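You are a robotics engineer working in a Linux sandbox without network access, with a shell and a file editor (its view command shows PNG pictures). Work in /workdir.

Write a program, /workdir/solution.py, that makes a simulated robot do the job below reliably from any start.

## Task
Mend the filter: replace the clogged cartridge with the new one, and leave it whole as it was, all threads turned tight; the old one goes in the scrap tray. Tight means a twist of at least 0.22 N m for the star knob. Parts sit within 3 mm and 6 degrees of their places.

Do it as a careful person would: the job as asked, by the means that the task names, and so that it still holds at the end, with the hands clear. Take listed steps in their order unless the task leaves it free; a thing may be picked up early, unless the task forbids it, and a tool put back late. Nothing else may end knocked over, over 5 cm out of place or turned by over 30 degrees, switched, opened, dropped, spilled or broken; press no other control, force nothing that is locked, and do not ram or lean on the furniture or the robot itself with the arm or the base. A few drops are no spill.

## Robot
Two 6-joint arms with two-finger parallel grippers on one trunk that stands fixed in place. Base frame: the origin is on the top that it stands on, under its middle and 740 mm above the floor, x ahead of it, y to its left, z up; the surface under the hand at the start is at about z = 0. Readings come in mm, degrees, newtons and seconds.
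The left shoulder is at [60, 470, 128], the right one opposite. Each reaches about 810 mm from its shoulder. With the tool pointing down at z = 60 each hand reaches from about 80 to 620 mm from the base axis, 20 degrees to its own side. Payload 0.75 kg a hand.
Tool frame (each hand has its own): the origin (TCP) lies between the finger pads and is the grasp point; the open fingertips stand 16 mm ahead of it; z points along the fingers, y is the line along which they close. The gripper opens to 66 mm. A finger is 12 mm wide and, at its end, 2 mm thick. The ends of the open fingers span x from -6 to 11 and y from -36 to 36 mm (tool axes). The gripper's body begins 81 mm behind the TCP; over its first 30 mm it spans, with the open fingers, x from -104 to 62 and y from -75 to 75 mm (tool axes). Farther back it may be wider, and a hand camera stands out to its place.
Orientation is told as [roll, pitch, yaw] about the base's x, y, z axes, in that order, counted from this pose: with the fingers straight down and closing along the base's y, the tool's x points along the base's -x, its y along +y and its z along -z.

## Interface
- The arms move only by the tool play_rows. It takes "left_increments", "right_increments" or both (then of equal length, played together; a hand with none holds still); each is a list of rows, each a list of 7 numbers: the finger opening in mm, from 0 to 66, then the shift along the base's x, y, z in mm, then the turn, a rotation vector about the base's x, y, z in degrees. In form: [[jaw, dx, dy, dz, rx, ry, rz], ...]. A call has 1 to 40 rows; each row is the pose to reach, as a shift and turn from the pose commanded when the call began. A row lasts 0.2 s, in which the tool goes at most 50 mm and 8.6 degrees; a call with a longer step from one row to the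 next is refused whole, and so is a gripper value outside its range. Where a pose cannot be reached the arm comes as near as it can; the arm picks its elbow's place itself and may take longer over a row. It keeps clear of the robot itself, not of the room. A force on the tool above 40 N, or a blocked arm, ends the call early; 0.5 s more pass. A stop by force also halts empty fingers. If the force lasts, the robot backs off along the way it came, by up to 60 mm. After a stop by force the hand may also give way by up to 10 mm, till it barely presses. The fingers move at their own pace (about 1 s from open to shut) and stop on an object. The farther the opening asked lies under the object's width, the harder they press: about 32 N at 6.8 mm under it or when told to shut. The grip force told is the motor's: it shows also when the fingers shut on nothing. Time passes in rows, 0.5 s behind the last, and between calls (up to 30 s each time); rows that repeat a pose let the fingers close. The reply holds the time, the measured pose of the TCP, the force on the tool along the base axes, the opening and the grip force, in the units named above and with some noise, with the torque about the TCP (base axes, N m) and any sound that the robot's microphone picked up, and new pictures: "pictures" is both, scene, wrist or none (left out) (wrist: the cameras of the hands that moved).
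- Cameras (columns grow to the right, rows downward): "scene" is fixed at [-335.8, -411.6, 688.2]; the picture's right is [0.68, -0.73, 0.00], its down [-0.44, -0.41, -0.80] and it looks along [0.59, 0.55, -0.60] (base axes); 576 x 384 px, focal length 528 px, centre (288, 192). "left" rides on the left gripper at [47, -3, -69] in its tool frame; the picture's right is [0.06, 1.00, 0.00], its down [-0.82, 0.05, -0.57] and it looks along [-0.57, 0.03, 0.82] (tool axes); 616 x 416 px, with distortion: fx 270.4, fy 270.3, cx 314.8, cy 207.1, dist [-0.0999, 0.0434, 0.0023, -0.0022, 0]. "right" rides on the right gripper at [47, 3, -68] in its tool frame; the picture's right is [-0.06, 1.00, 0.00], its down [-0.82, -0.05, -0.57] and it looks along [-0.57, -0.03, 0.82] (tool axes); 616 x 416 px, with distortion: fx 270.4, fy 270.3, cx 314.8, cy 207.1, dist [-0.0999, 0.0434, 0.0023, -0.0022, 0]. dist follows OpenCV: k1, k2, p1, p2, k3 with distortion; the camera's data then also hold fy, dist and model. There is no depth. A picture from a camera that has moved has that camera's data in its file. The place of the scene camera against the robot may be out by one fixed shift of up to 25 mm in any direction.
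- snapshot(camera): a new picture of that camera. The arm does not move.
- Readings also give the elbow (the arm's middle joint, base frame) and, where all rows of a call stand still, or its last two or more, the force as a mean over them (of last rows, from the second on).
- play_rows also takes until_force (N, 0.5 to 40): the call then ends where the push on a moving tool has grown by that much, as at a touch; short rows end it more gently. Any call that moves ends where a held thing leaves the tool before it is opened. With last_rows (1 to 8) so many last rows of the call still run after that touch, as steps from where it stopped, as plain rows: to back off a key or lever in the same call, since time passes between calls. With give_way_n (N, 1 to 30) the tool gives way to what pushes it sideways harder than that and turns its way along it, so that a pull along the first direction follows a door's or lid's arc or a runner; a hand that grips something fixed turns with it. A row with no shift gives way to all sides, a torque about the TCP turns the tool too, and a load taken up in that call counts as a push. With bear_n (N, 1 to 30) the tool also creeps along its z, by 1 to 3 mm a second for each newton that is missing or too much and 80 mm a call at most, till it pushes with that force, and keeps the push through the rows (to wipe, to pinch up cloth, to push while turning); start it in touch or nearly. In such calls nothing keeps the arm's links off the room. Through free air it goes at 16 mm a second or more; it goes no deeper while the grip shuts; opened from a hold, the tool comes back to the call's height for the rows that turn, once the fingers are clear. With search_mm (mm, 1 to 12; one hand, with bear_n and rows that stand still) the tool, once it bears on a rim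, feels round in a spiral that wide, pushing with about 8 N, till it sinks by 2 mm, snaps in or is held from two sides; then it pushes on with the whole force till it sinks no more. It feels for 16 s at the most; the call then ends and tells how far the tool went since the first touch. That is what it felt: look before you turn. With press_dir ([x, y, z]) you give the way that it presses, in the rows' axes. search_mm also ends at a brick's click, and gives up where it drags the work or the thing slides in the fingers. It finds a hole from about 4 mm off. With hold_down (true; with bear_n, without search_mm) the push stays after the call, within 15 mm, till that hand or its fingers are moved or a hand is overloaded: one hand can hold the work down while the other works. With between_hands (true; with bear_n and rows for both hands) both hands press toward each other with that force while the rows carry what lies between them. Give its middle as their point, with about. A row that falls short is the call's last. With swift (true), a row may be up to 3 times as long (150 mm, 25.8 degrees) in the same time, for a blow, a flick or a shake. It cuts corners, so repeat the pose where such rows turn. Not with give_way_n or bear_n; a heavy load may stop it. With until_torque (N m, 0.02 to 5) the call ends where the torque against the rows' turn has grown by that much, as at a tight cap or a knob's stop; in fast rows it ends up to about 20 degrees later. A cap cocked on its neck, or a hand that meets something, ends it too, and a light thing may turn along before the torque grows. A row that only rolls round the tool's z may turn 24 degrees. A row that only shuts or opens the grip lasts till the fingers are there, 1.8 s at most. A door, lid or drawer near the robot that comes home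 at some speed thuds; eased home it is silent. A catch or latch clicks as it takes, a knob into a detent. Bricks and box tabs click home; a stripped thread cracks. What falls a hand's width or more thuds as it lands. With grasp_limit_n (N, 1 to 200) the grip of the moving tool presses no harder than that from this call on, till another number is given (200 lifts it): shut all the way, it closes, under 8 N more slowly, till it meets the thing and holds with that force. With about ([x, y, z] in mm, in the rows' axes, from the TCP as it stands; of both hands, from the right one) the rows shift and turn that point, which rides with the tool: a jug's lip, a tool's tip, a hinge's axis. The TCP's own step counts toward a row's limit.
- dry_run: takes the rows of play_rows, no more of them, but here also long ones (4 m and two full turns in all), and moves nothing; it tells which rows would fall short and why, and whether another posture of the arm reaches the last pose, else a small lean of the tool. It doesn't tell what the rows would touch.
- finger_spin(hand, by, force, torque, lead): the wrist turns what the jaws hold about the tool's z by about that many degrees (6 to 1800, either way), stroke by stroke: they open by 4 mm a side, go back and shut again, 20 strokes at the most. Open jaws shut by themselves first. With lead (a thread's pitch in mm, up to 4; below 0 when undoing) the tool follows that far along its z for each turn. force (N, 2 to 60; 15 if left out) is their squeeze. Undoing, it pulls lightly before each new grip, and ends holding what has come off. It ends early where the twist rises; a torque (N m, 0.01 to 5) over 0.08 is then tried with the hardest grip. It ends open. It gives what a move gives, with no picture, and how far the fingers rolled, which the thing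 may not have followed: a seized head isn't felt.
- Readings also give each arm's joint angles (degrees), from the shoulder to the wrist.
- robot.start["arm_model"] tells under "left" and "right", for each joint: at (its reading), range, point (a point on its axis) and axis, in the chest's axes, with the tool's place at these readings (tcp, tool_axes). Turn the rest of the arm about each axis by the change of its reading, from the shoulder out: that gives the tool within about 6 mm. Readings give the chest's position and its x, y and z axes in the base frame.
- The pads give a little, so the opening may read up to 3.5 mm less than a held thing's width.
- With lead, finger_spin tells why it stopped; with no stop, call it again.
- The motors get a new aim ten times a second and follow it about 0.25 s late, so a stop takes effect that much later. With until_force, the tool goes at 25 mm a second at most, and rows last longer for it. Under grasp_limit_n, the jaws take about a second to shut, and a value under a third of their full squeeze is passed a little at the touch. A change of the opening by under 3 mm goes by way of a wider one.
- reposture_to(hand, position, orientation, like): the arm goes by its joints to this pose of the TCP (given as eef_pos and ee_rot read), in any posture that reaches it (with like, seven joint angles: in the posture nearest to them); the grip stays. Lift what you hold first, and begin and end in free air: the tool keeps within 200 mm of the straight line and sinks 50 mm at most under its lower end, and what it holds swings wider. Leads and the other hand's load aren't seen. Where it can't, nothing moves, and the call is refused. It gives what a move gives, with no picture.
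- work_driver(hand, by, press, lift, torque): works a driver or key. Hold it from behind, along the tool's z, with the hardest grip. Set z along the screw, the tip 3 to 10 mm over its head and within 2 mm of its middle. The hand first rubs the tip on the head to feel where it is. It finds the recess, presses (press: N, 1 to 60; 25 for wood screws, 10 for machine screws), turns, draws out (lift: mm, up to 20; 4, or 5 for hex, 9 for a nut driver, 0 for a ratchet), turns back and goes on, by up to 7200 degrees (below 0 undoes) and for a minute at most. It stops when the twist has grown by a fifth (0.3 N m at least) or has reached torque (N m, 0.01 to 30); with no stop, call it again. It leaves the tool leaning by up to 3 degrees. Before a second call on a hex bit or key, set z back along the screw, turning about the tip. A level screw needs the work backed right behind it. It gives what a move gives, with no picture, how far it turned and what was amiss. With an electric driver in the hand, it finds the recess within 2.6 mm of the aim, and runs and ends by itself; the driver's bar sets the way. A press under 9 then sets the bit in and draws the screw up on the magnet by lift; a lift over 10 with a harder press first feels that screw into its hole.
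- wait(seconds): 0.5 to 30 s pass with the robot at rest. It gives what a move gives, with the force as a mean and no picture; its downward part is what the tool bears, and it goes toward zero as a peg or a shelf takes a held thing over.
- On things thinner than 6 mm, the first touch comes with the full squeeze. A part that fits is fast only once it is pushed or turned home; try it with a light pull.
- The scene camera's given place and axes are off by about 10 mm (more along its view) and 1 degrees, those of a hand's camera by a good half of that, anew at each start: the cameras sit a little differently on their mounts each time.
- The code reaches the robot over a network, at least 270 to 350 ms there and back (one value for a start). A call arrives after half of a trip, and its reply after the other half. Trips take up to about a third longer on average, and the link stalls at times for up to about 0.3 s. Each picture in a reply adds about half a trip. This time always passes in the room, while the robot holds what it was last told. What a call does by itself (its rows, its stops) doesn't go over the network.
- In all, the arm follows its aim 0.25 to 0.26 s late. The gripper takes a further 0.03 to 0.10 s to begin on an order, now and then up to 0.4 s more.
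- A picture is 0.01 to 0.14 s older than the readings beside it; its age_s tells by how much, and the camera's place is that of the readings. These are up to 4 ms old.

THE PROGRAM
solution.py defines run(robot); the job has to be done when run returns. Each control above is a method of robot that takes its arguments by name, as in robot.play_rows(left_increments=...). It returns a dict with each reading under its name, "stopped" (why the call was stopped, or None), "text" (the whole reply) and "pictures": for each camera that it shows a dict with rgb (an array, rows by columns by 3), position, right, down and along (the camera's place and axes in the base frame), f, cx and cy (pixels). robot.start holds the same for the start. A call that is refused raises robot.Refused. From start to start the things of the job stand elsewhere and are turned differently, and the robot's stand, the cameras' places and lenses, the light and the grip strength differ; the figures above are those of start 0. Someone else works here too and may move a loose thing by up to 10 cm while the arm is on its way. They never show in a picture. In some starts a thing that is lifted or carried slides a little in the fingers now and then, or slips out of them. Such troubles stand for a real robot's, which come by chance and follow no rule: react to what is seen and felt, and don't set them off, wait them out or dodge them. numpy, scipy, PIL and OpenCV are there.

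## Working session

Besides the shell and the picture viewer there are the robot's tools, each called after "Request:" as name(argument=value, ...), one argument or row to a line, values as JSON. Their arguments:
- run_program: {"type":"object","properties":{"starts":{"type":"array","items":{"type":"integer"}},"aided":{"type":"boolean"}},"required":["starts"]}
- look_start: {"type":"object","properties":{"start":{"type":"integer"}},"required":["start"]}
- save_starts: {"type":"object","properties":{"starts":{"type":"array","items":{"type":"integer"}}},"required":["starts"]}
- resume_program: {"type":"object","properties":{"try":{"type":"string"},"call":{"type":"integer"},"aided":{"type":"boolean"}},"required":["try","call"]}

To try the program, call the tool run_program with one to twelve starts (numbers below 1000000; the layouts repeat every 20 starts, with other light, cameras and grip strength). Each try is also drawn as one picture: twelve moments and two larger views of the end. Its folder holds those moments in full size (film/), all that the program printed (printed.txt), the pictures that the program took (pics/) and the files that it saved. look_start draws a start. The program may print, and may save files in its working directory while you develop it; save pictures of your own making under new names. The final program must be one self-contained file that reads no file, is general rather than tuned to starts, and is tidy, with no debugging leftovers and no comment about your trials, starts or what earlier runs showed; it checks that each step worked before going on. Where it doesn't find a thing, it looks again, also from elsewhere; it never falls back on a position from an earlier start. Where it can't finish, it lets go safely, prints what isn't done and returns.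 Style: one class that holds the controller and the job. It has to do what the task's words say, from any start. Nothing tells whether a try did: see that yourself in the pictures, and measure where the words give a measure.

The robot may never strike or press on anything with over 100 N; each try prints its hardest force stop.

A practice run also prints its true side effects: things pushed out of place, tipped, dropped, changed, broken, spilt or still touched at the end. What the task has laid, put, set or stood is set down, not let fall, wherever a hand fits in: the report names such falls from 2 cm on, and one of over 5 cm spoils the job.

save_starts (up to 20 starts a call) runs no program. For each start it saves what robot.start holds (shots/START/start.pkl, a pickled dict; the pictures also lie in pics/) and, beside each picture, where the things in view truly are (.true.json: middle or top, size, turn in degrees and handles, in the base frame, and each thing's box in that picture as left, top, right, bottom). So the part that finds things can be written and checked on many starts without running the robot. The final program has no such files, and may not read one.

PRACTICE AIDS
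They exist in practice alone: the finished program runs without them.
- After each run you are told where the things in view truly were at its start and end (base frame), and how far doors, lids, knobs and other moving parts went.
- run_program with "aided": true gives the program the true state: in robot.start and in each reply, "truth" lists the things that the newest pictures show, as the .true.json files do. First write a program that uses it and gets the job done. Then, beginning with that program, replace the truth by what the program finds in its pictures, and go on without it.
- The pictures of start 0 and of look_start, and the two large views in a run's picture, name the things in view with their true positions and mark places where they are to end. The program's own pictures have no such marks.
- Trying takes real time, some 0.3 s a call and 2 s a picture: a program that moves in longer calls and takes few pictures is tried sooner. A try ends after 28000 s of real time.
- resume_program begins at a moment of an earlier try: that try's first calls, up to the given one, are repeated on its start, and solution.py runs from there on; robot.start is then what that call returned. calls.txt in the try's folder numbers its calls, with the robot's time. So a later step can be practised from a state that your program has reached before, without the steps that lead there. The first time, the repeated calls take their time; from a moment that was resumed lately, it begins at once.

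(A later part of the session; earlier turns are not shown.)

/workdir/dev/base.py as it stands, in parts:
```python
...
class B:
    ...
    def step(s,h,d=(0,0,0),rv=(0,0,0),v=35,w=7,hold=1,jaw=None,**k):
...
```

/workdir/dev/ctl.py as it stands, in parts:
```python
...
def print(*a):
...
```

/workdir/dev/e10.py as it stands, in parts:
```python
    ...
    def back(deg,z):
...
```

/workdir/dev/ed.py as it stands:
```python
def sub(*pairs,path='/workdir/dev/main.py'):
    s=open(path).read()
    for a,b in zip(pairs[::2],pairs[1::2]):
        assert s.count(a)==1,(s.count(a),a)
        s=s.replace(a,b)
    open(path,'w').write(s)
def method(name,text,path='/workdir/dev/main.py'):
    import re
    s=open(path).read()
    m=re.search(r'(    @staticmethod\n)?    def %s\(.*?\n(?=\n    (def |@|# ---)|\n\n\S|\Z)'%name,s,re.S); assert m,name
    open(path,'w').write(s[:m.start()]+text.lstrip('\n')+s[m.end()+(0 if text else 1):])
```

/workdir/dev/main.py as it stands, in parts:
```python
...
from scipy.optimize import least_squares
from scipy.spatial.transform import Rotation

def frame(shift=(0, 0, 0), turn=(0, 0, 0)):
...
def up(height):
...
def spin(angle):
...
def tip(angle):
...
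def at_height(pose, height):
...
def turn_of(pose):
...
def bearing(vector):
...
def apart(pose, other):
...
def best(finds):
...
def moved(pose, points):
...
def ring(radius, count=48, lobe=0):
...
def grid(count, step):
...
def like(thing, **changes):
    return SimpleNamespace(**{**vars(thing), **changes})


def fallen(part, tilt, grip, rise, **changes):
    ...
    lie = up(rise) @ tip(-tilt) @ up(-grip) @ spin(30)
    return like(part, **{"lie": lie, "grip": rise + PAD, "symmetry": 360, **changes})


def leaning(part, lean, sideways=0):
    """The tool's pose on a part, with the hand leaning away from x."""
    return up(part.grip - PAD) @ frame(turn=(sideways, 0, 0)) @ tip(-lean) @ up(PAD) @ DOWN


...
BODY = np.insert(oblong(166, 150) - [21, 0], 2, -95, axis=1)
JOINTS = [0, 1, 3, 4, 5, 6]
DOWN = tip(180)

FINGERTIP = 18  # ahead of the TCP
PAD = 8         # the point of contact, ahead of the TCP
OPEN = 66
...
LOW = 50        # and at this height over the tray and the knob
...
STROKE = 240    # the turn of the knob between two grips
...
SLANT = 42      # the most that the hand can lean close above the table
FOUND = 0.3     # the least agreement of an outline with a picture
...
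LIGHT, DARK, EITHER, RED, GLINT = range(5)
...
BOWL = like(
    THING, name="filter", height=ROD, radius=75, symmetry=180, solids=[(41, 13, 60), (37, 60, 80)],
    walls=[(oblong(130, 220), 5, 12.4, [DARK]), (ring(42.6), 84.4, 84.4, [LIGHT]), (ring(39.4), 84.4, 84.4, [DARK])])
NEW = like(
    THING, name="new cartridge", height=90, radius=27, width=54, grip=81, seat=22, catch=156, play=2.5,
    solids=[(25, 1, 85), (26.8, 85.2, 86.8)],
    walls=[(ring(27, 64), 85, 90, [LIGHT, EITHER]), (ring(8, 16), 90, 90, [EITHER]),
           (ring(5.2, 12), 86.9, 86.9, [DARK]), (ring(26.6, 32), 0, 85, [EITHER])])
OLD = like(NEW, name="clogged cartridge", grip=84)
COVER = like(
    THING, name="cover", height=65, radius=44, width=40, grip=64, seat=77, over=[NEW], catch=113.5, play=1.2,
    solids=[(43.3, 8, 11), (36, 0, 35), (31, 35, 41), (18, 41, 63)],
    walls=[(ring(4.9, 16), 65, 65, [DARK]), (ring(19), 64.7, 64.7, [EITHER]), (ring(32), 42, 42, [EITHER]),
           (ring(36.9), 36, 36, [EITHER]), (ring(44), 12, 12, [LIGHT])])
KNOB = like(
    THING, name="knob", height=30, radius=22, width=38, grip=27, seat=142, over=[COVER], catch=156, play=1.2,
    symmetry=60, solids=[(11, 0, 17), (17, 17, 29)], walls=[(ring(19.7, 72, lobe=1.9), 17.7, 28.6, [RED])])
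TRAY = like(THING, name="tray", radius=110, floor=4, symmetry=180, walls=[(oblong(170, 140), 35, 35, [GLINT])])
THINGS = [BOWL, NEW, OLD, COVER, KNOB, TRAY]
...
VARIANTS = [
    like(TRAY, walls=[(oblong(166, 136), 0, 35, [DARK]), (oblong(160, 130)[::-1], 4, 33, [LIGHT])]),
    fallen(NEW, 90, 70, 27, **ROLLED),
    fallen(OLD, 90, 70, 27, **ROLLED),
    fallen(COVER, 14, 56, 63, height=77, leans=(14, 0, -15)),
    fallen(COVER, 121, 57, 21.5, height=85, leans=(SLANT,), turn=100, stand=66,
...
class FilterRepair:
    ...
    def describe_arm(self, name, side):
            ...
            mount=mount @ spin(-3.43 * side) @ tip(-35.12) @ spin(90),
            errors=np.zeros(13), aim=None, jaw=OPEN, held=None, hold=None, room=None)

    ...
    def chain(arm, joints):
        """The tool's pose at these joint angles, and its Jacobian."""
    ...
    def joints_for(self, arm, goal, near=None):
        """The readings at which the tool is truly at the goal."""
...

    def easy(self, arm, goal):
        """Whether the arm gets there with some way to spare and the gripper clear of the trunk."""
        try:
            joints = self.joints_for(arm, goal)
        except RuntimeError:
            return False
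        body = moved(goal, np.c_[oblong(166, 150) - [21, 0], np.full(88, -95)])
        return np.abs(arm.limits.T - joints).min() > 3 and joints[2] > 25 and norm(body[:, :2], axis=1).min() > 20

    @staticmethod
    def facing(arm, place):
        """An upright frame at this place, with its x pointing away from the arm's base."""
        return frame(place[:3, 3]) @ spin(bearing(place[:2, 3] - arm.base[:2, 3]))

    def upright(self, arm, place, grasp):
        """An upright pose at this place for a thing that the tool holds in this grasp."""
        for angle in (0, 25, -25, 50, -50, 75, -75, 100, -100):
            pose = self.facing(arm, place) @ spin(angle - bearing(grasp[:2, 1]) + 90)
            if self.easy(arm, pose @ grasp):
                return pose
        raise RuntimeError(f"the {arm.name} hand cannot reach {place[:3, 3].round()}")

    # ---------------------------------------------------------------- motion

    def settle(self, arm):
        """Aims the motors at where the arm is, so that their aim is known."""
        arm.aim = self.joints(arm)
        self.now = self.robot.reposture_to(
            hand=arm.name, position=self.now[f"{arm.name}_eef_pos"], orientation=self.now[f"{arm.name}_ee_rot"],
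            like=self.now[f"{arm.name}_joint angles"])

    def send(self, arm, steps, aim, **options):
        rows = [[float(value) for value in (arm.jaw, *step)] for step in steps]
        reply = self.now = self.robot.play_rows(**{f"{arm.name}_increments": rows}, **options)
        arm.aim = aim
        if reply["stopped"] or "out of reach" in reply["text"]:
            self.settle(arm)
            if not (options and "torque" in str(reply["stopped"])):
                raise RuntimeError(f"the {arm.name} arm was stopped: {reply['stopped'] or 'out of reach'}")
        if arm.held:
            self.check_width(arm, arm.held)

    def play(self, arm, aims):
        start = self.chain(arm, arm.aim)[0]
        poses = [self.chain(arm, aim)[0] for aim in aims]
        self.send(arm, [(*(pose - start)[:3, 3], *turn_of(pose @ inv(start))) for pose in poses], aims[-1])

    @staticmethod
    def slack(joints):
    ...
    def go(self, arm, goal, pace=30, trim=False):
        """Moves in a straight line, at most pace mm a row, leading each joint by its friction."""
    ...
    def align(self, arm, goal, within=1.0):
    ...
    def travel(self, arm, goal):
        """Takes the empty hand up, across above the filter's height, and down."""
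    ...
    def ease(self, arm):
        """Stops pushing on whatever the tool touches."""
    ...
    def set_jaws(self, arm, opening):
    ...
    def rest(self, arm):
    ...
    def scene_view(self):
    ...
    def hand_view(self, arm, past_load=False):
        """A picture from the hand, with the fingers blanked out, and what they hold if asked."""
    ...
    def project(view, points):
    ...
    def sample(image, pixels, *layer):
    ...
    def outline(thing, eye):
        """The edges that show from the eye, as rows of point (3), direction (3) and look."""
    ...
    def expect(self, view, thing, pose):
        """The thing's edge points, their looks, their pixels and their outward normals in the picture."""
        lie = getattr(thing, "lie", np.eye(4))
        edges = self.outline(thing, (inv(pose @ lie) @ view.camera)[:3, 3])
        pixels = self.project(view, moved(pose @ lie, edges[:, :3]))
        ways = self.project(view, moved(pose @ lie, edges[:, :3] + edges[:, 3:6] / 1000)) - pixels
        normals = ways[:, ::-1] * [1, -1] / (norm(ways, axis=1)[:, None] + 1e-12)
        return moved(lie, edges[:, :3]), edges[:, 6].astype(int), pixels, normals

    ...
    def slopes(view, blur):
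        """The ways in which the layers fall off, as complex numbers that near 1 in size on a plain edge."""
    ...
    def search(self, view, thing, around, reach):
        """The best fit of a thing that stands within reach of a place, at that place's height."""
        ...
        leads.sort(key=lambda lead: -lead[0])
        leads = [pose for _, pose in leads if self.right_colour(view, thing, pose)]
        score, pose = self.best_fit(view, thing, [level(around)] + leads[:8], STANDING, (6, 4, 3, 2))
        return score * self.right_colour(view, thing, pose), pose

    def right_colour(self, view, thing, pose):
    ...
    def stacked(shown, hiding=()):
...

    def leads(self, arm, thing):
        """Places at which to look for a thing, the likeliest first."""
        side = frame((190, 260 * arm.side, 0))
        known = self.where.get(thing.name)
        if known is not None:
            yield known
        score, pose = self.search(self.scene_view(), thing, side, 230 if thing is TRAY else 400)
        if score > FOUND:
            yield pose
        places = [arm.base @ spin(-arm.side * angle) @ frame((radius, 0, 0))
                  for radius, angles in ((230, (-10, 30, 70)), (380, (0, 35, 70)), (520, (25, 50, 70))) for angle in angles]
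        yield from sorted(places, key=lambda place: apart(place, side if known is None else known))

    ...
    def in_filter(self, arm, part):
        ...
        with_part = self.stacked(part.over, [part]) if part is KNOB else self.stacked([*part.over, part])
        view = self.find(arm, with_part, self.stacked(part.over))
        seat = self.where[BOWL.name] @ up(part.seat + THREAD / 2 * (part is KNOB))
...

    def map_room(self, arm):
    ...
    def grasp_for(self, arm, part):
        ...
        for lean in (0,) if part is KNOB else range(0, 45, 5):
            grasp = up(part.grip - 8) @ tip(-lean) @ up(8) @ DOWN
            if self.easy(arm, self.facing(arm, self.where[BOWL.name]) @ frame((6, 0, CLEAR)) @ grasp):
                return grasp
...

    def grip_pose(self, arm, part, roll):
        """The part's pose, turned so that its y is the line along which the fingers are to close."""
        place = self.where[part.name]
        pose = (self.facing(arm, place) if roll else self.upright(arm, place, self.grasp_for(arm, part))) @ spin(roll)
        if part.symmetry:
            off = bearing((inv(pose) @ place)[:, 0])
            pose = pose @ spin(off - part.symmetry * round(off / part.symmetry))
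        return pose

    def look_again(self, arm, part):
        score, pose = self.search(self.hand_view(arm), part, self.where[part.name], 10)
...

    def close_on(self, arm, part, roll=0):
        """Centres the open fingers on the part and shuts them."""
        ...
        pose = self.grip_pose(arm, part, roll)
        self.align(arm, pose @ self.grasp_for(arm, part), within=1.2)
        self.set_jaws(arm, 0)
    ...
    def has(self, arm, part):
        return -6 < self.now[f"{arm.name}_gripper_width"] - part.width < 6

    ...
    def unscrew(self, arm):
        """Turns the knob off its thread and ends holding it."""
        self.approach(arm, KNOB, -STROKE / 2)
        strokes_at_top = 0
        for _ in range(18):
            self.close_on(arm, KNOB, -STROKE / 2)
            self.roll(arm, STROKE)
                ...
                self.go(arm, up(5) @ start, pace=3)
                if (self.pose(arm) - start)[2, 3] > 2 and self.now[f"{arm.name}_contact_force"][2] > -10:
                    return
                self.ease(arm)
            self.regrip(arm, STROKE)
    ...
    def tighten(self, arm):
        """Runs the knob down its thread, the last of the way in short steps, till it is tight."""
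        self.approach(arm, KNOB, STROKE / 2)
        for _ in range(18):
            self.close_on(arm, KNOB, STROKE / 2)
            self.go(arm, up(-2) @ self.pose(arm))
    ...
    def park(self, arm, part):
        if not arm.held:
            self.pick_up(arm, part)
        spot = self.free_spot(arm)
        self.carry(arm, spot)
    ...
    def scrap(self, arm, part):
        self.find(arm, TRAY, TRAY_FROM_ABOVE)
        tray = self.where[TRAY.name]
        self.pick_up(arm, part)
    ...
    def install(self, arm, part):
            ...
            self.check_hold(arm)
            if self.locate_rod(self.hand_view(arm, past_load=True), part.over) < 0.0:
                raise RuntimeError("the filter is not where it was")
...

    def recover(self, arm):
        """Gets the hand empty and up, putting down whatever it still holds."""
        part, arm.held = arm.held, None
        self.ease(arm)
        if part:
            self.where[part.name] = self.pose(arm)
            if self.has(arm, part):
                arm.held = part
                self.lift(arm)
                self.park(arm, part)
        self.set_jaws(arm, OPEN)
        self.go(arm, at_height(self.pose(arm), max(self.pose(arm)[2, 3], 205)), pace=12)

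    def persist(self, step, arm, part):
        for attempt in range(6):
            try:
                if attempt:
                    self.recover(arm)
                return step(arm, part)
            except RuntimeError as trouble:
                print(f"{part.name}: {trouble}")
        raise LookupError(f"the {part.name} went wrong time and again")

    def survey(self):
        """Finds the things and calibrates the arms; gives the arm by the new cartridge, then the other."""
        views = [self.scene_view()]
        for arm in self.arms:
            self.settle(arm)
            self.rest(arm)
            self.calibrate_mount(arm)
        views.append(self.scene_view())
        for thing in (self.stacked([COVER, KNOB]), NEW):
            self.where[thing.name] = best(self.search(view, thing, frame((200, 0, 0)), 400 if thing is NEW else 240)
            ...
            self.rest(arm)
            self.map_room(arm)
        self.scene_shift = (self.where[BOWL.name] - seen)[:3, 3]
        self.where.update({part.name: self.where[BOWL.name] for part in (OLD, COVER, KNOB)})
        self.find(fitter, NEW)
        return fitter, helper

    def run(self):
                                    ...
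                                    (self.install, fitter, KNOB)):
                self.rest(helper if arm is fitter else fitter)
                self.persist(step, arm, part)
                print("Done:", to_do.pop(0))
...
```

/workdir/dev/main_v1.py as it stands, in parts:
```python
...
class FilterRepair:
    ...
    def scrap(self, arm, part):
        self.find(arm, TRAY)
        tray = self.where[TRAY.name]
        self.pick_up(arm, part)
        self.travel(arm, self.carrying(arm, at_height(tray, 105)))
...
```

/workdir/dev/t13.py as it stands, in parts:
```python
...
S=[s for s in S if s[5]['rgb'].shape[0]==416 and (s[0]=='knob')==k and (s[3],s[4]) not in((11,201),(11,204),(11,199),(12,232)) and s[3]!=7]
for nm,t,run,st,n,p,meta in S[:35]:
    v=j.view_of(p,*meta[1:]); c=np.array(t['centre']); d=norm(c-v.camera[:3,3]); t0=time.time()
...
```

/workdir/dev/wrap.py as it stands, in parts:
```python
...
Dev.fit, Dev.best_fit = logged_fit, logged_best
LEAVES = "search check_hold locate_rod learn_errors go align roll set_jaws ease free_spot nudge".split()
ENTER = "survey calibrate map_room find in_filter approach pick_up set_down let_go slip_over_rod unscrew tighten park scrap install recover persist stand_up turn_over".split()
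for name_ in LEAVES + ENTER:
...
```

View /tmp/a.png

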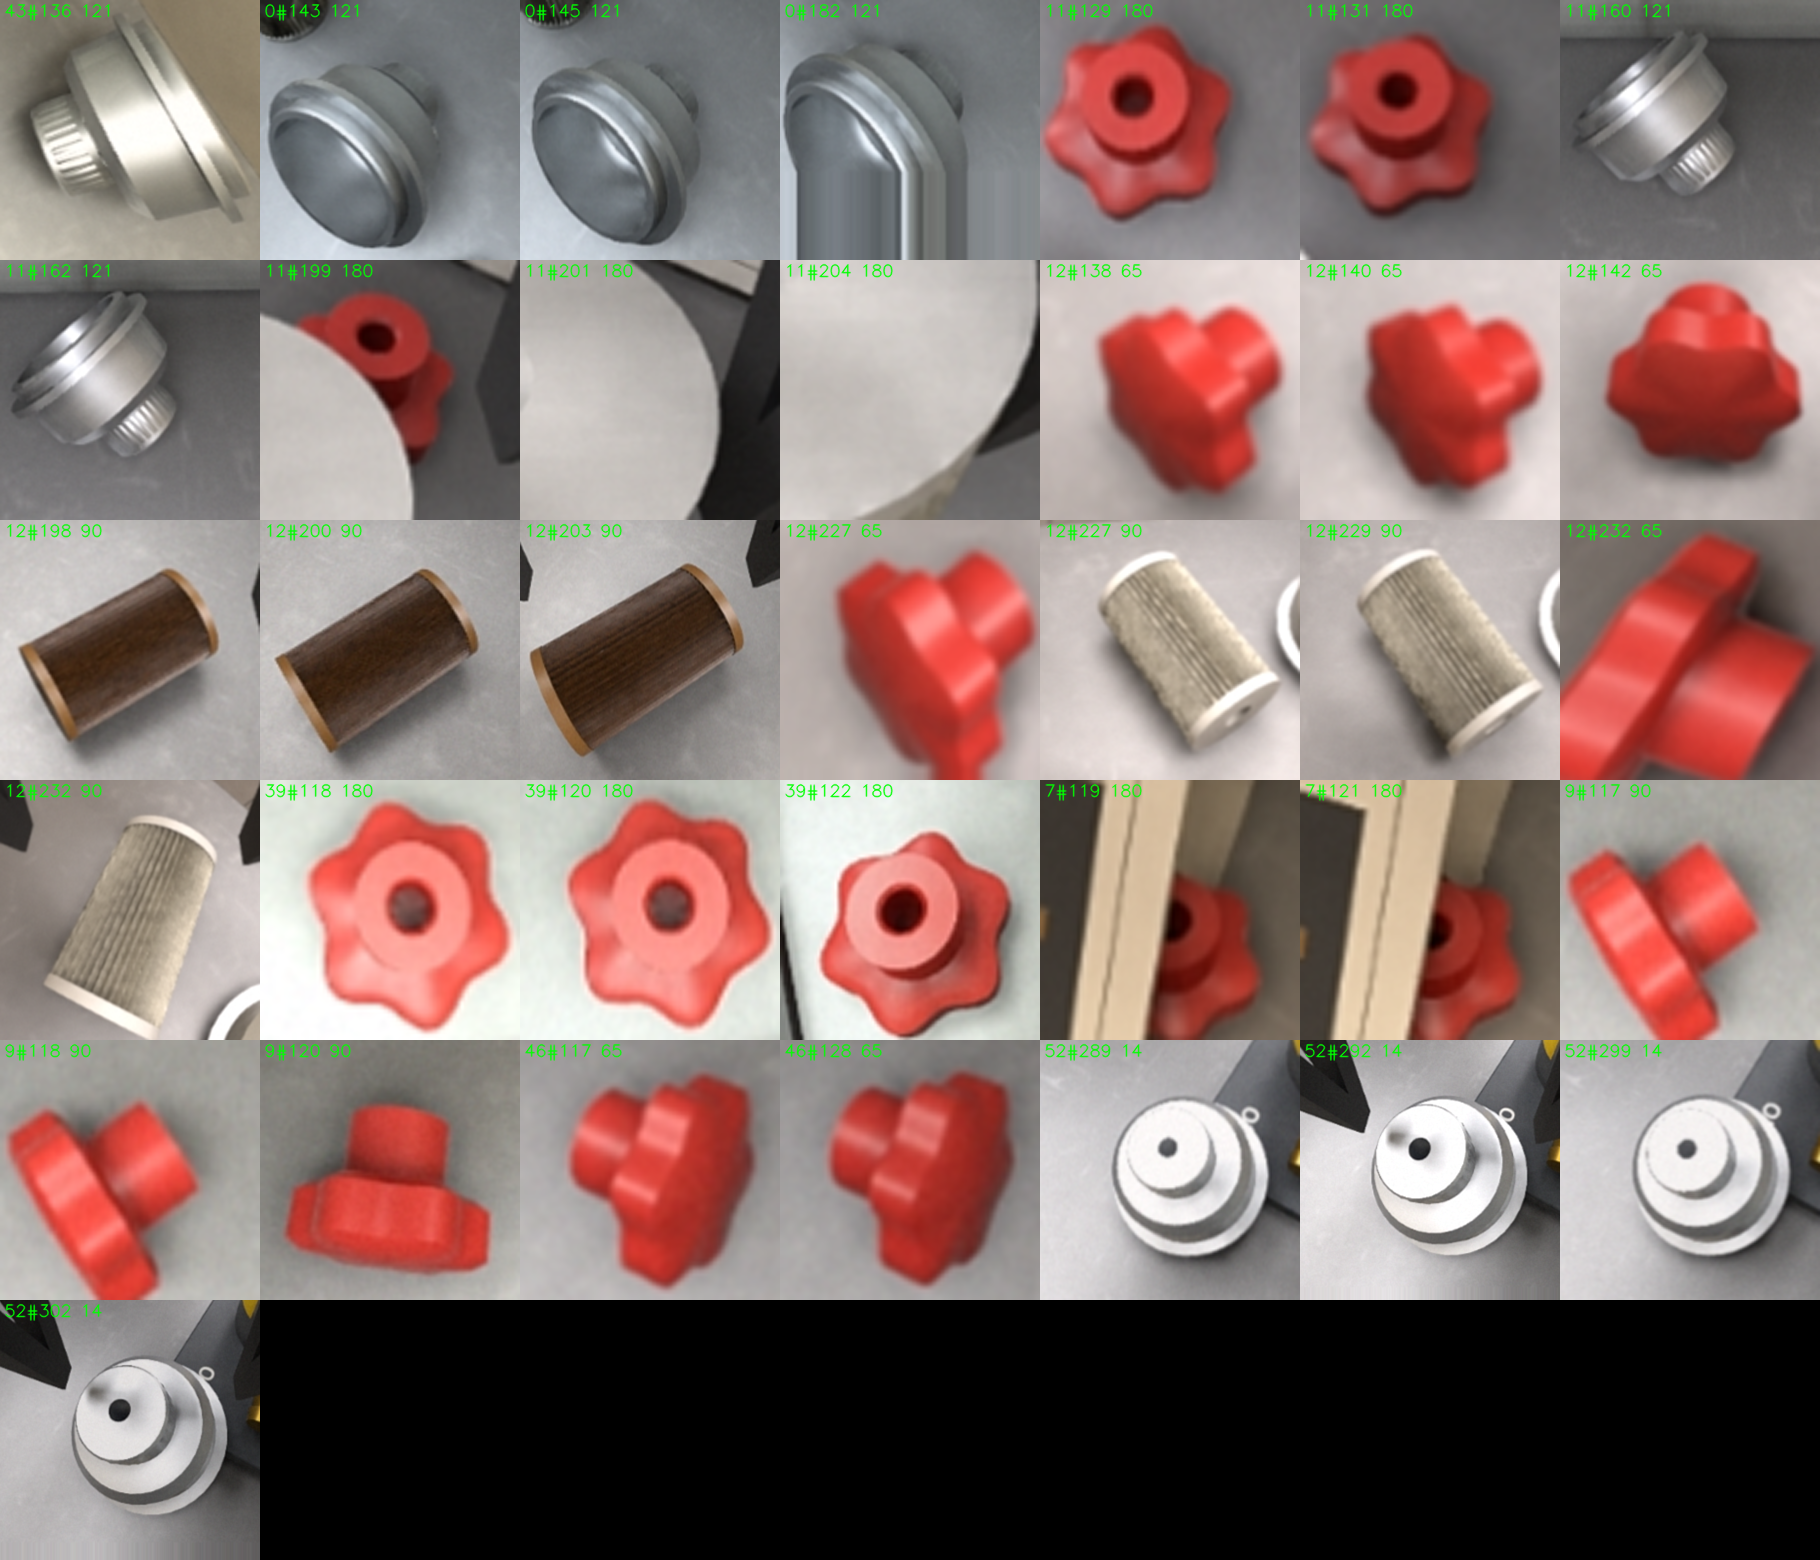

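```bash
cd /workdir/dev; cat > e31.py <<'E'
from ed import *
method('easy','''
    def easy(self, arm, goal):
        """Whether the arm gets there with some way to spare, the gripper over the table and clear of the trunk."""
        try:
            joints = self.joints_for(arm, goal)
        except RuntimeError:
            return False
        body = moved(goal, BODY)[:, :2]
        return (np.abs(arm.limits.T - joints).min() > 3 and joints[2] > 25
                and norm(body, axis=1).min() > 20 and np.all(np.abs(body) < WORKSPACE))

    def has_way(self, arm, goal, part):
        """Whether the hand can take the part there without meeting the robot or another thing."""
        for thing, place in self.others(part):
            x, y, z = (inv(goal) @ at_height(place, thing.height))[:3, 3]
            if z < -65 and abs(x + 21) < 105 and abs(y) < 97:
                return False
        if not self.easy(arm, goal):
            return False
        steps = self.steps(arm, np.linspace(arm.aim, self.joints_for(arm, goal), 20))
        return "fall short" not in self.robot.dry_run(**self.rows(arm, steps))["text"]
''')
method('settle','''
    def settle(self, arm):
        """Aims the motors at where the arm is, so that their aim is known."""
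        arm.aim = self.joints(arm)
        with suppress(self.robot.Refused):
            self.now = self.robot.reposture_to(
                hand=arm.name, position=self.now[f"{arm.name}_eef_pos"], orientation=self.now[f"{arm.name}_ee_rot"],
                like=self.now[f"{arm.name}_joint angles"])

    def steps(self, arm, aims):
        """The shifts and turns of the tool from the motors' present aim to these."""
        start, steps = self.chain(arm, arm.aim)[0], [np.zeros(6)]
        for aim in aims:
            pose = self.chain(arm, aim)[0]
            turn = turn_of(pose @ inv(start))
            if norm(turn - steps[-1][3:]) > 180:
                turn *= 1 - 360 / norm(turn)
            steps.append(np.r_[(pose - start)[:3, 3], turn])
        return steps[1:]

    @staticmethod
    def rows(arm, steps):
        return {f"{arm.name}_increments": [[float(value) for value in (arm.jaw, *step)] for step in steps]}
''')
sub('''        rows = [[float(value) for value in (arm.jaw, *step)] for step in steps]
        reply = self.now = self.robot.play_rows(**{f"{arm.name}_increments": rows}, **options)
''','''        reply = self.now = self.robot.play_rows(**self.rows(arm, steps), **options)
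''')
method('play','''
    def play(self, arm, aims):
        self.send(arm, self.steps(arm, aims), aims[-1])
''')
sub('''JOINTS = [0''','''WORKSPACE = np.array([560, 690])  # how far the gripper may go ahead and to the sides
JOINTS = [0''',
'''        lie = getattr(thing, "lie", np.eye(4))
        edges = self.outline(thing, (inv(pose @ lie) @ view.camera)[:3, 3])
        pixels = self.project(view, moved(pose @ lie, edges[:, :3]))
        ways = self.project(view, moved(pose @ lie, edges[:, :3] + edges[:, 3:6] / 1000)) - pixels
''','''        pose = pose @ thing.lie
        edges = self.outline(thing, (inv(pose) @ view.camera)[:3, 3])
        pixels = self.project(view, moved(pose, edges[:, :3]))
        ways = self.project(view, moved(pose, edges[:, :3] + edges[:, 3:6] / 1000)) - pixels
''','return moved(lie, edges','return moved(thing.lie, edges',
'''        leads = [pose for _, pose in leads if self.right_colour(view, thing, pose)]
''','''        leads = [pose for _, pose in leads if self.plausible(view, thing, pose)]
''','score * self.right_colour(view, thing, pose), pose','score * self.plausible(view, thing, pose), pose')
method('right_colour','''
    def plausible(self, view, thing, pose):
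        """Nothing lies on the table where another thing is, and only the clogged cartridge is brown."""
        if pose[2, 3] < 15 and thing.name != BOWL.name:
            for other, place in self.others(thing):
                if (thing.turn or other is BOWL) and apart(pose @ thing.lie @ up(25), place) < other.radius:
                    return False
        if thing.name not in (NEW.name, OLD.name):
            return True
        top = self.project(view, moved(pose, np.insert(ring(18, 16), 2, thing.height, axis=1)))
        red, _, blue = np.median(self.sample(view.rgb, top), axis=0)
        return bool(red > (1.7 if thing.turn else 1.17) * view.red_cast * blue) == (thing.name == OLD.name)
''')
sub('''        return SimpleNamespace(
            name=BOWL.name, symmetry=BOWL.symmetry,
''','''        return like(
            BOWL,
''')
method('lookout','''
    def others(self, part):
        """The other things whose places are known, with these places."""
        return [(thing, self.where[thing.name]) for thing in THINGS
                if thing.name in self.where and thing.name != part.name]

    def lookout(self, arm, place, back, height, lean=0, roll=0):
        """A pose of the tool so far before a place and so high above the table."""
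        distance = apart(place, arm.base)
        ahead = np.clip(distance - back, 170, 505 - max(0, height - 205) / 2) - distance
        pose = self.facing(arm, at_height(place, 0)) @ frame((ahead, 0, height))
        pose[:2, 3] = np.clip(pose[:2, 3], 125 - WORKSPACE, WORKSPACE - 125)
        return pose @ tip(-lean) @ spin(roll) @ DOWN

    def make_out(self, view, shapes, around, reach):
        """The best fit among a thing's shapes on the table: its score, its pose and the shape."""
        finds = []
        for shape in shapes:
            if shape.symmetry < 360 or best(finds)[0] < 0.62:
                score, pose = self.search(view, shape, at_height(around, 0), reach)
                if score > FOUND + 0.1 or not shape.turn:
                    finds.append((score - 0.02 * max(0, -pose[2, 3] - 3) - 0.03 * bool(finds), pose, shape))
        return best(finds)
''')
sub('''    def leads(self, arm, thing):''','''    def leads(self, arm, shapes):''',
'''        known = self.where.get(thing.name)
''','''        known = self.where.get(shapes[0].name)
''','''        score, pose = self.search(self.scene_view(), thing, side, 230 if thing is TRAY else 400)
''','''        score, pose, _ = self.make_out(self.scene_view(), shapes[:1], side, 230 if shapes[0] is TRAY else 400)
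''','''                  for radius, angles in ((230, (-10, 30, 70)), (380, (0, 35, 70)), (520, (25, 50, 70))) for angle in angles]
''','''                  for radius, angles in ((230, (-40, 10, 60)), (380, (-15, 30, 70)), (520, (25, 50, 70)))
                  for angle in angles]
''')
method('find','''
    def find(self, arm, thing, *more):
        """Looks for a thing on the table till it shows where it was just seen; gives its shape and the view."""
        shapes = [thing, *more, *(shape for shape in VARIANTS if shape.name == thing.name)]
        near = (60, 300) if thing is TRAY else (20, 205) if thing.name == BOWL.name else (45, 205)
        for count, place in enumerate(self.leads(arm, shapes)):
            afar = count > 0
            for _ in range(4):
                self.travel(arm, self.lookout(arm, place, *((60, 300) if afar else near)))
                view = self.hand_view(arm)
                score, pose, shape = self.make_out(view, shapes, place, 200 if afar else 120)
                if score < FOUND:
                    break
                self.where[thing.name] = pose
                if apart(pose, place) < 12 and not afar:
                    return shape, view
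                afar, place = afar and apart(pose, place) > 20, pose
        raise LookupError(f"the {thing.name} is not to be found")
''')
sub('view = self.find(arm, with_part, self.stacked(part.over))','_, view = self.find(arm, with_part, self.stacked(part.over))')
method('map_room','''
    def map_clutter(self, arm):
        """Notes where the table before the resting arm is not bare."""
        view = self.hand_view(arm)
        cells = grid(81, 8) + arm.base[:3, 3] + [250, 0, 0]
        pixels = self.project(view, cells)
        edges = np.abs(self.slopes(view, 2)[..., LIGHT]) > 0.75
        arm.clutter = cKDTree(cells[self.sample(ndimage.uniform_filter(edges.astype(float), 19), pixels) > 0.3, :2])
        radius = norm(cells - arm.base[:3, 3], axis=1)
        arm.spots = cells[(self.sample(view.clear, pixels) > 0) & (radius > 200) & (radius < 285)
                          & (np.abs(cells[:, 1]) < WORKSPACE[1] - 190)]

    def room(self, arm, part, points):
        """How much room there is for the part round these points."""
        room = np.minimum(arm.clutter.query(points[:, :2])[0], 150)
        for thing, place in self.others(part):
            keep_off = thing.radius + 0.55 * thing.height
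            room = np.minimum(room, 2 * (norm(points[:, :2] - place[:2, 3], axis=1) - keep_off))
        return room
''')
method('free_spot','''
    def free_spot(self, arm, *distances):
        """The roomiest place for the held part; at these distances from the arm's base, room counts too."""
        if arm.held in (KNOB, COVER) and not self.near_filter(NEW):
            score, pose = self.search(self.scene_view(), NEW, at_height(self.where[NEW.name], 0), 125)
            if score > 0.5:
                self.where[NEW.name] = pose
        base = arm.base[:3, 3]
        ways = (arm.spots - base) / norm(arm.spots - base, axis=1)[:, None]
        room = np.min([self.room(arm, arm.held, points)
                       for points in (arm.spots, *(base + ways * distance for distance in distances))], axis=0)
        return self.facing(arm, frame(arm.spots[np.argmax(room - 0.1 * np.abs(arm.spots[:, 1]))]))
''')
sub('hold=None, room=None)','hold=None, clutter=None, spots=None)','self.map_room(arm)','self.map_clutter(arm)',
'from scipy.spatial.transform','from scipy.spatial import cKDTree\nfrom scipy.spatial.transform',
'name="tray", radius=110, floor=4, symmetry=180, walls','name="tray", height=35, radius=115, floor=4, symmetry=180,\n            walls',
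'''            grasp = up(part.grip - 8) @ tip(-lean) @ up(8) @ DOWN
''','''            grasp = leaning(part, lean)
''','part.grip - 8\n','part.grip - PAD\n')
method('grip_pose','''
    def grip_pose(self, arm, part, roll):
        """The part's pose with its x turned from the arm's direction by roll, as nearly as its shape allows."""
        place = self.where[part.name]
        pose = self.facing(arm, place) @ spin(roll)
        if part.symmetry:
            off = bearing((inv(pose) @ place)[:, 0])
            pose = pose @ spin(off - part.symmetry * round(off / part.symmetry))
        return pose
''')
method('approach','''
    def approach(self, arm, part, roll, grasp):
        """Brings the open fingers down round the part."""
        arm.jaw = OPEN
        self.travel(arm, up(part.height - part.grip + FINGERTIP + 15) @ self.grip_pose(arm, part, roll) @ grasp)
        self.look_again(arm, part)
        goal = self.grip_pose(arm, part, roll) @ grasp
        self.align(arm, at_height(goal, self.pose(arm)[2, 3]), within=2)
        self.go(arm, goal, pace=8)
''')
sub('def close_on(self, arm, part, roll=0)','def close_on(self, arm, part, roll, grasp)','pose @ self.grasp_for(arm, part), within=1.2','pose @ grasp, within=1.2',
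'- part.width < 6','- part.width < 3',
'self.approach(arm, KNOB, -STROKE / 2)','self.approach(arm, KNOB, -STROKE / 2, leaning(KNOB, 0))',
'self.close_on(arm, KNOB, -STROKE / 2)','self.close_on(arm, KNOB, -STROKE / 2, leaning(KNOB, 0))',
'self.approach(arm, KNOB, STROKE / 2)','self.approach(arm, KNOB, STROKE / 2, leaning(KNOB, 0))',
'self.close_on(arm, KNOB, STROKE / 2)','self.close_on(arm, KNOB, STROKE / 2, leaning(KNOB, 0))',
'for angle in (0, 25, -25, 50, -50, 75, -75, 100, -100):','for angle in ROLLS:',
'DOWN = tip(180)\n','DOWN = tip(180)\nROLLS = (0, 25, -25, 50, -50, 75, -75, 100, -100)  # turns of the hand, the handiest first\n')
method('pick_up','''
    def take(self, arm, part, roll, grasp):
        self.approach(arm, part, roll, grasp)
        self.close_on(arm, part, roll, grasp)
        arm.held = part

    def take_upright(self, arm, part):
        """Takes a standing part in the grasp in which it goes over the rod, if there is room for that."""
        grasp = self.grasp_for(arm, part)
        for roll in ROLLS:
            if self.has_way(arm, self.grip_pose(arm, part, roll) @ grasp, part):
                self.take(arm, part, roll, grasp)
                return True
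        return False

    def set_right(self, arm, part):
        """Brings a part that lies awkwardly to a free place, tipped toward upright or turned ready for that."""
        def room(grasp):
            hand = np.vstack([BODY, [0, 0, -250]])
            return min(60, self.room(arm, part, moved(place @ grasp, hand)).min())

        place = self.grip_pose(arm, part, 0)
        grasps = [(rank * 30 + abs(side), lean, leaning(part, lean, side) @ spin(flip))
                  for (rank, lean), side, flip in product(enumerate(part.leans), (0, 15, -15), (0, 180))]
        for _, lean, grasp in sorted(grasps, key=lambda each: each[0] - room(each[2])):
            if self.has_way(arm, place @ grasp, part):
                break
        else:
            raise LookupError(f"the {part.name} lies where the {arm.name} hand cannot take it")
        self.take(arm, part, 0, grasp)
        self.lift(arm)
        spot = self.free_spot(arm, 200, 290, 380)
        self.carry(arm, spot)
        if part.turn and lean == SLANT:
            grasp = up(part.stand) @ tip(part.turn) @ up(PAD - part.grip) @ grasp
        for angle in (20, -20, 180) if lean != SLANT else (0, 180):
            outward = (spin(angle) @ grasp)[0, 2] < -0.5
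            place = spot @ frame(((200 if outward else 290) - apart(spot, arm.base), 0, 0)) @ spin(angle)
            if self.easy(arm, place @ grasp):
                break
        self.go(arm, up(LOW) @ place @ grasp)
        self.lower(arm, place @ grasp, 25)
        self.where[part.name] = place
        self.let_go(arm, part)

    def pick_up(self, arm, part):
        """Takes the part from the filter or from the table, and lifts it clear."""
        if not (self.near_filter(part) and self.in_filter(arm, part)):
            for _ in range(7):
                shape, _ = self.find(arm, part)
                if shape is part and self.take_upright(arm, part):
                    break
                self.set_right(arm, shape)
        elif part is KNOB:
            self.unscrew(arm)
        else:
            self.take_upright(arm, part)
        if not arm.held:
            raise LookupError(f"the {arm.name} hand gets no hold of the {part.name}")
        self.lift(arm)
        self.check_hold(arm)
''')
sub('''_contact_force"][2] > -10:
''','''_contact_force"][2] > -10:
                    arm.held = KNOB
''')
method('set_down','''
    def lower(self, arm, goal, height):
        """Lowers the tool in steps from so far above the goal till the held part bears; gives how high that is."""
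        for offset in np.r_[np.arange(2, height, 7)[::-1], -3, -6, -9]:
            self.go(arm, up(offset) @ goal, pace=5)
            short = self.pose(arm)[2, 3] - goal[2, 3] - offset
            if short > 4 or offset < 0 and (short > 2 or self.now[f"{arm.name}_contact_force"][2] > 7):
                break
        return offset + short

    def set_down(self, arm, place, above):
        """Lowers the held part till it stands at this place, lets go and draws back."""
        self.go(arm, self.carrying(arm, up(above) @ place), pace=10)
        part, height = arm.held, (self.check_hold(arm) - place)[2, 3]
        if abs(self.lower(arm, self.carrying(arm, place), height)) > 5 and abs((self.check_hold(arm) - place)[2, 3]) > 5:
            raise RuntimeError("it does not come down where it should")
        self.where[part.name] = place
        self.let_go(arm, part)
''')
sub('''        if not arm.held:
            self.pick_up(arm, part)
        spot''','''        self.pick_up(arm, part)
        spot''','self.find(arm, TRAY, TRAY_FROM_ABOVE)\n        tray','self.find(arm, TRAY)\n        tray',
'self.find(arm, TRAY, TRAY_FROM_ABOVE)','self.find(arm, TRAY)','part.over) < 0.0:','part.over) < FOUND / 2:')
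method('recover','''
    def recover(self, arm):
        """Gets the hand empty and up, putting down whatever it still holds."""
        part, arm.held = arm.held, None
        self.ease(arm)
        if part:
            self.where[part.name] = self.pose(arm)
            if self.has(arm, part):
                arm.held = part
                self.lift(arm)
                spot = self.where[part.name] = self.free_spot(arm)
                self.carry(arm, spot)
                self.lower(arm, self.carrying(arm, spot), LOW)
                self.let_go(arm, part)
        self.set_jaws(arm, OPEN)
        self.go(arm, at_height(self.pose(arm), max(self.pose(arm)[2, 3], 205)), pace=12)
        self.settle(arm)
''')
method('persist','''
    def persist(self, step, arm, part):
        """Tries a step till it works, with the other arm if this one cannot get at the part."""
        other, = (each for each in self.arms if each is not arm)
        changes = 0
        for attempt in range(12):
            try:
                if attempt:
                    self.recover(arm)
                self.rest(other)
                return step(arm, part)
            except (RuntimeError, self.robot.Refused) as trouble:
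                print(f"{part.name}: {trouble}")
            except LookupError:
                arm, other, changes = other, arm, changes + 1
                if changes > 2:
                    raise
        raise LookupError(f"the {part.name} went wrong time and again")
''')
sub('''                self.rest(helper if arm is fitter else fitter)
''','','''        self.find(fitter, NEW)
        return''','''        self.persist(self.find, helper, TRAY)
        self.persist(self.find, fitter, NEW)
        return''','''        self.find(arm, TRAY)
        tray = self.where[TRAY.name]
''','''        self.find(arm, TRAY)
        tray = self.where[TRAY.name]
''')
E
python e31.py && sed -i 's/map_room/map_clutter/; s/stand_up turn_over/set_right take lower/; s/free_spot nudge"/free_spot nudge has_way"/' wrap.py && export OMP_NUM_THREADS=1 && sed -i 's/for nm,t,run,st,n,p,meta in S\[:35\]/for nm,t,run,st,n,p,meta in S[:48]/' t13.py && (python t13.py 0 > /tmp/o0 & python t13.py 1 > /tmp/o1; wait); cat /tmp/o0 /tmp/o1
```

```text
clogg 39 185 90 d417 0.03/  2 0.00/ -3 [-40.8  37.6  20.8] 2s
clogg 39 187 90 d300 0.02/ -0 0.00/ -1 [93.7 34.  19. ] 2s
clogg 39 191 90 d378 0.11/  1 0.66/ -2 [-8.8  1.3 -0.8] 2s
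clogg 39 195 90 d376 -0.00/  0 0.00/ -2 [ 17.4 -15.6  19.2] 2s
clogg 39 201 90 d339 0.21/ -1 0.42/  0 [-1.4 20.1  1. ] 1s
cover 43 136 121 d276 0.14/  2 0.17/ -2 0.47/ -1 [ 2.9  3.1 -0.6] 4s
cover 43 139 121 d366 0.09/  0 0.11/  1 0.47/ -2 [ 2.3  2.9 -2.2] 4s
cover 0 141 121 d344 0.12/ -0 0.14/  4 0.60/ -3 [-5.6  7.4 -2.8] 4s
cover 0 143 121 d251 0.10/  0 0.14/  0 0.54/ -2 [-5.9  7.4 -2.1] 4s
cover 0 145 121 d250 0.11/ -1 0.17/  0 0.59/ -2 [-5.4  7.6 -2.1] 4s
cover 0 154 121 d401 0.21/  1 0.22/  1 0.25/ -2 [ 17.  108.5  -2.1] 4s
cover 0 156 121 d384 0.17/  1 0.26/ -0 0.26/ -1 [ 54.3 -52.9   5.9] 4s
cover 0 182 121 d248 0.13/ -1 0.17/  1 0.48/ -2 [-5.6  7.2 -1.7] 4s
cover 0 213 121 d362 0.10/  0 0.16/ -0 0.41/ -0 [-7.9  6.2 -0.1] 4s
cover 11 158 121 d382 0.08/  1 0.13/  0 0.36/  1 [ 2.1 12.3  1. ] 6s
cover 11 160 121 d263 0.06/ -1 0.10/ -5 0.50/  2 [ 2.2 11.9  2.5] 6s
cover 11 162 121 d254 0.09/ -1 0.08/  1 0.52/  2 [ 2.  11.7  2.1] 5s
cover 11 213 121 d417 0.16/ -2 0.17/  2 0.37/  1 [7.5 8.8 0.7] 5s
cover 11 215 121 d411 0.12/ -0 0.17/ -0 0.34/ -2 [11.1 12.8 -1.6] 5s
clogg 12 194 90 d381 0.06/  0 0.00/ -1 [-34.6  -2.6  18.1] 2s
clogg 12 196 90 d386 0.00/  1 0.00/ -2 [-18.7   4.6  19.4] 2s
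clogg 12 198 90 d274 0.04/ -0 0.00/ -0 [-32.7  -5.8  17.9] 2s
clogg 12 200 90 d266 -0.00/  0 0.00/ -1 [ 20.6 -13.9  18.3] 2s
clogg 12 203 90 d175 0.11/ -1 0.00/  2 [-20.5 -14.   17.3] 2s
new c 12 223 90 d388 0.42/  1 0.54/  2 [-1.6 -8.4  1.6] 2s
new c 12 225 90 d368 0.41/  2 0.52/  2 [ 0.5 -9.4  2.2] 2s
new c 12 227 90 d281 0.25/ -1 0.60/  3 [-0.2 -8.   2.6] 2s
new c 12 229 90 d268 0.40/ -0 0.47/  2 [-2.5 -4.9  2. ] 2s
cover 52 289 14 d258 0.43/  1 0.72/  1 0.56/ -2 [-3.8 -5.4  1.2] 5s
cover 52 292 14 d141 0.24/  2 0.80/  1 0.32/ -2 [-3.2 -5.2  1.2] 5s
cover 52 299 14 d254 0.41/  1 0.71/  1 0.54/ -6 [-4.  -5.8  1.3] 5s
cover 52 302 14 d141 0.27/  4 0.78/  1 0.31/ -6 [-3.2 -5.2  1.2] 4s
knob 11 125 180 d418 0.62/ -2 0.72/ -1 0.66/ -3 0.46/ -2 [ 0.3 12.1 -0.9] 3s
knob 11 127 180 d371 0.77/ -5 0.79/ -1 0.62/ -1 0.35/  0 [-1.2  8.8 -1.4] 3s
knob 11 129 180 d264 0.80/ -9 0.82/  1 0.45/  1 0.21/ -1 [-0.9  8.7  0.7] 3s
knob 11 131 180 d273 0.73/ -6 0.76/ -2 0.58/ -1 0.27/  1 [ 0.3  8.9 -1.5] 3s
knob 11 156 180 d415 0.62/ -2 0.73/ -1 0.67/ -2 0.46/ -2 [ 1.2 12.8 -1. ] 3s
knob 11 169 180 d396 0.35/ -3 0.61/ -3 0.55/ -2 0.59/ -1 [-16.8 -13.6  -2.7] 3s
knob 11 171 180 d377 0.34/ -3 0.60/ -3 0.48/ -2 0.53/ -1 [-16.2 -15.   -2.7] 3s
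knob 11 196 180 d302 0.45/ -2 0.53/ -0 0.42/ -1 0.40/ -2 [-0.7  7.4 -0. ] 3s
knob 11 209 180 d416 0.68/ -3 0.76/ -1 0.66/ -2 0.47/ -2 [ 0.1 11.9 -0.7] 3s
knob 11 213 180 d361 0.49/ -0 0.74/  2 0.50/ -2 0.43/  0 [ 2.2 10.8  1.5] 3s
knob 11 215 180 d350 0.49/ -1 0.74/  1 0.55/ -1 0.46/ -3 [ 1.7 11.1  0.8] 3s
knob 12 134 65 d359 0.30/ -1 0.24/ -1 0.57/ -5 0.36/  1 [ 1.2 -8.3 -5.2] 4s
knob 12 136 65 d362 0.40/ -1 0.20/  0 0.60/ -6 0.33/ -1 [  4.1 -10.   -6.3] 4s
knob 12 138 65 d268 0.31/ -2 0.20/  1 0.55/ -4 0.39/  2 [ 1.7 -7.3 -4.5] 4s
knob 12 140 65 d273 0.35/ -1 0.20/  1 0.58/ -5 0.38/  3 [ 3.4 -8.  -5.5] 4s
knob 12 142 65 d187 0.31/ -1 0.14/ -1 0.66/ -1 0.33/  2 [ 1.6 -8.  -1.5] 4s
knob 12 165 65 d363 0.30/ -2 0.23/ -1 0.54/ -5 0.42/  2 [ 0.7 -7.8 -5. ] 4s
knob 12 223 65 d364 0.30/ -2 0.25/ -0 0.53/ -5 0.40/  1 [ 0.7 -7.6 -5.1] 4s
knob 12 225 65 d356 0.34/ -2 0.16/ -1 0.50/ -3 0.32/  0 [ 1.  -8.9 -3.4] 3s
knob 12 227 65 d262 0.35/ -1 0.18/ -1 0.56/ -3 0.28/  0 [ 0.7 -7.7 -2.9] 3s
knob 39 114 180 d361 0.86/ -6 0.86/  2 0.26/ -0 0.21/  0 [-1.6 -3.6 -6.2] 3s
knob 39 116 180 d359 0.86/ -6 0.86/  2 0.28/  1 0.15/ -0 [-1.2 -3.8  2.2] 3s
knob 39 118 180 d263 0.87/-11 0.87/  2 0.23/  1 0.14/  0 [ -0.9  -3.5 -10.7] 3s
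knob 39 120 180 d263 0.88/-11 0.88/  2 0.19/  1 0.26/  0 [-0.5 -3.8  2.3] 3s
knob 39 122 180 d188 0.70/-10 0.84/ -1 0.32/ -0 0.22/ -1 [-0.4 -2.8 -0.9] 3s
knob 39 145 180 d358 0.63/ -2 0.66/  0 0.30/  1 0.23/ -0 [-0.9 -4.3  0.3] 3s
knob 39 146 180 d358 0.62/ -2 0.65/  0 0.31/  1 0.24/ -1 [-1.  -4.3  0.1] 3s
knob 9 113 90 d351 0.16/  0 0.24/ -1 0.28/  0 0.60/  2 [-3.7  4.7  2. ] 3s
knob 9 115 90 d352 0.19/  0 0.24/ -0 0.27/ -0 0.61/  2 [-3.4  5.1  2.5] 3s
knob 9 117 90 d256 0.17/ -0 0.24/ -3 0.24/ -3 0.59/ -1 [-3.5  3.6 -0.9] 3s
knob 9 118 90 d256 0.16/ -1 0.22/ -0 0.26/ -3 0.60/ -1 [-3.5  3.6 -0.9] 3s
knob 9 120 90 d177 0.25/ -4 0.23/  2 0.35/ -2 0.71/  2 [-3.7  2.8  1.5] 3s
knob 46 115 65 d362 0.29/ -1 0.18/ -0 0.59/ -4 0.24/ -0 [ 1.6 -0.6 -4.8] 3s
knob 46 117 65 d267 0.30/ -2 0.18/ -0 0.63/ -4 0.25/  0 [ 2.3 -0.6 -4. ] 3s
knob 46 122 65 d380 0.23/  0 0.20/ -0 0.53/ -1 0.40/  1 [ 2.2 -1.4 -1.5] 2s
knob 46 126 65 d362 0.32/ -2 0.18/ -1 0.61/ -4 0.40/  2 [ 2.3 -0.7 -4.4] 3s
knob 46 128 65 d266 0.29/ -2 0.19/ -0 0.62/ -4 0.23/  1 [ 2.6 -0.3 -4.2] 3s
```

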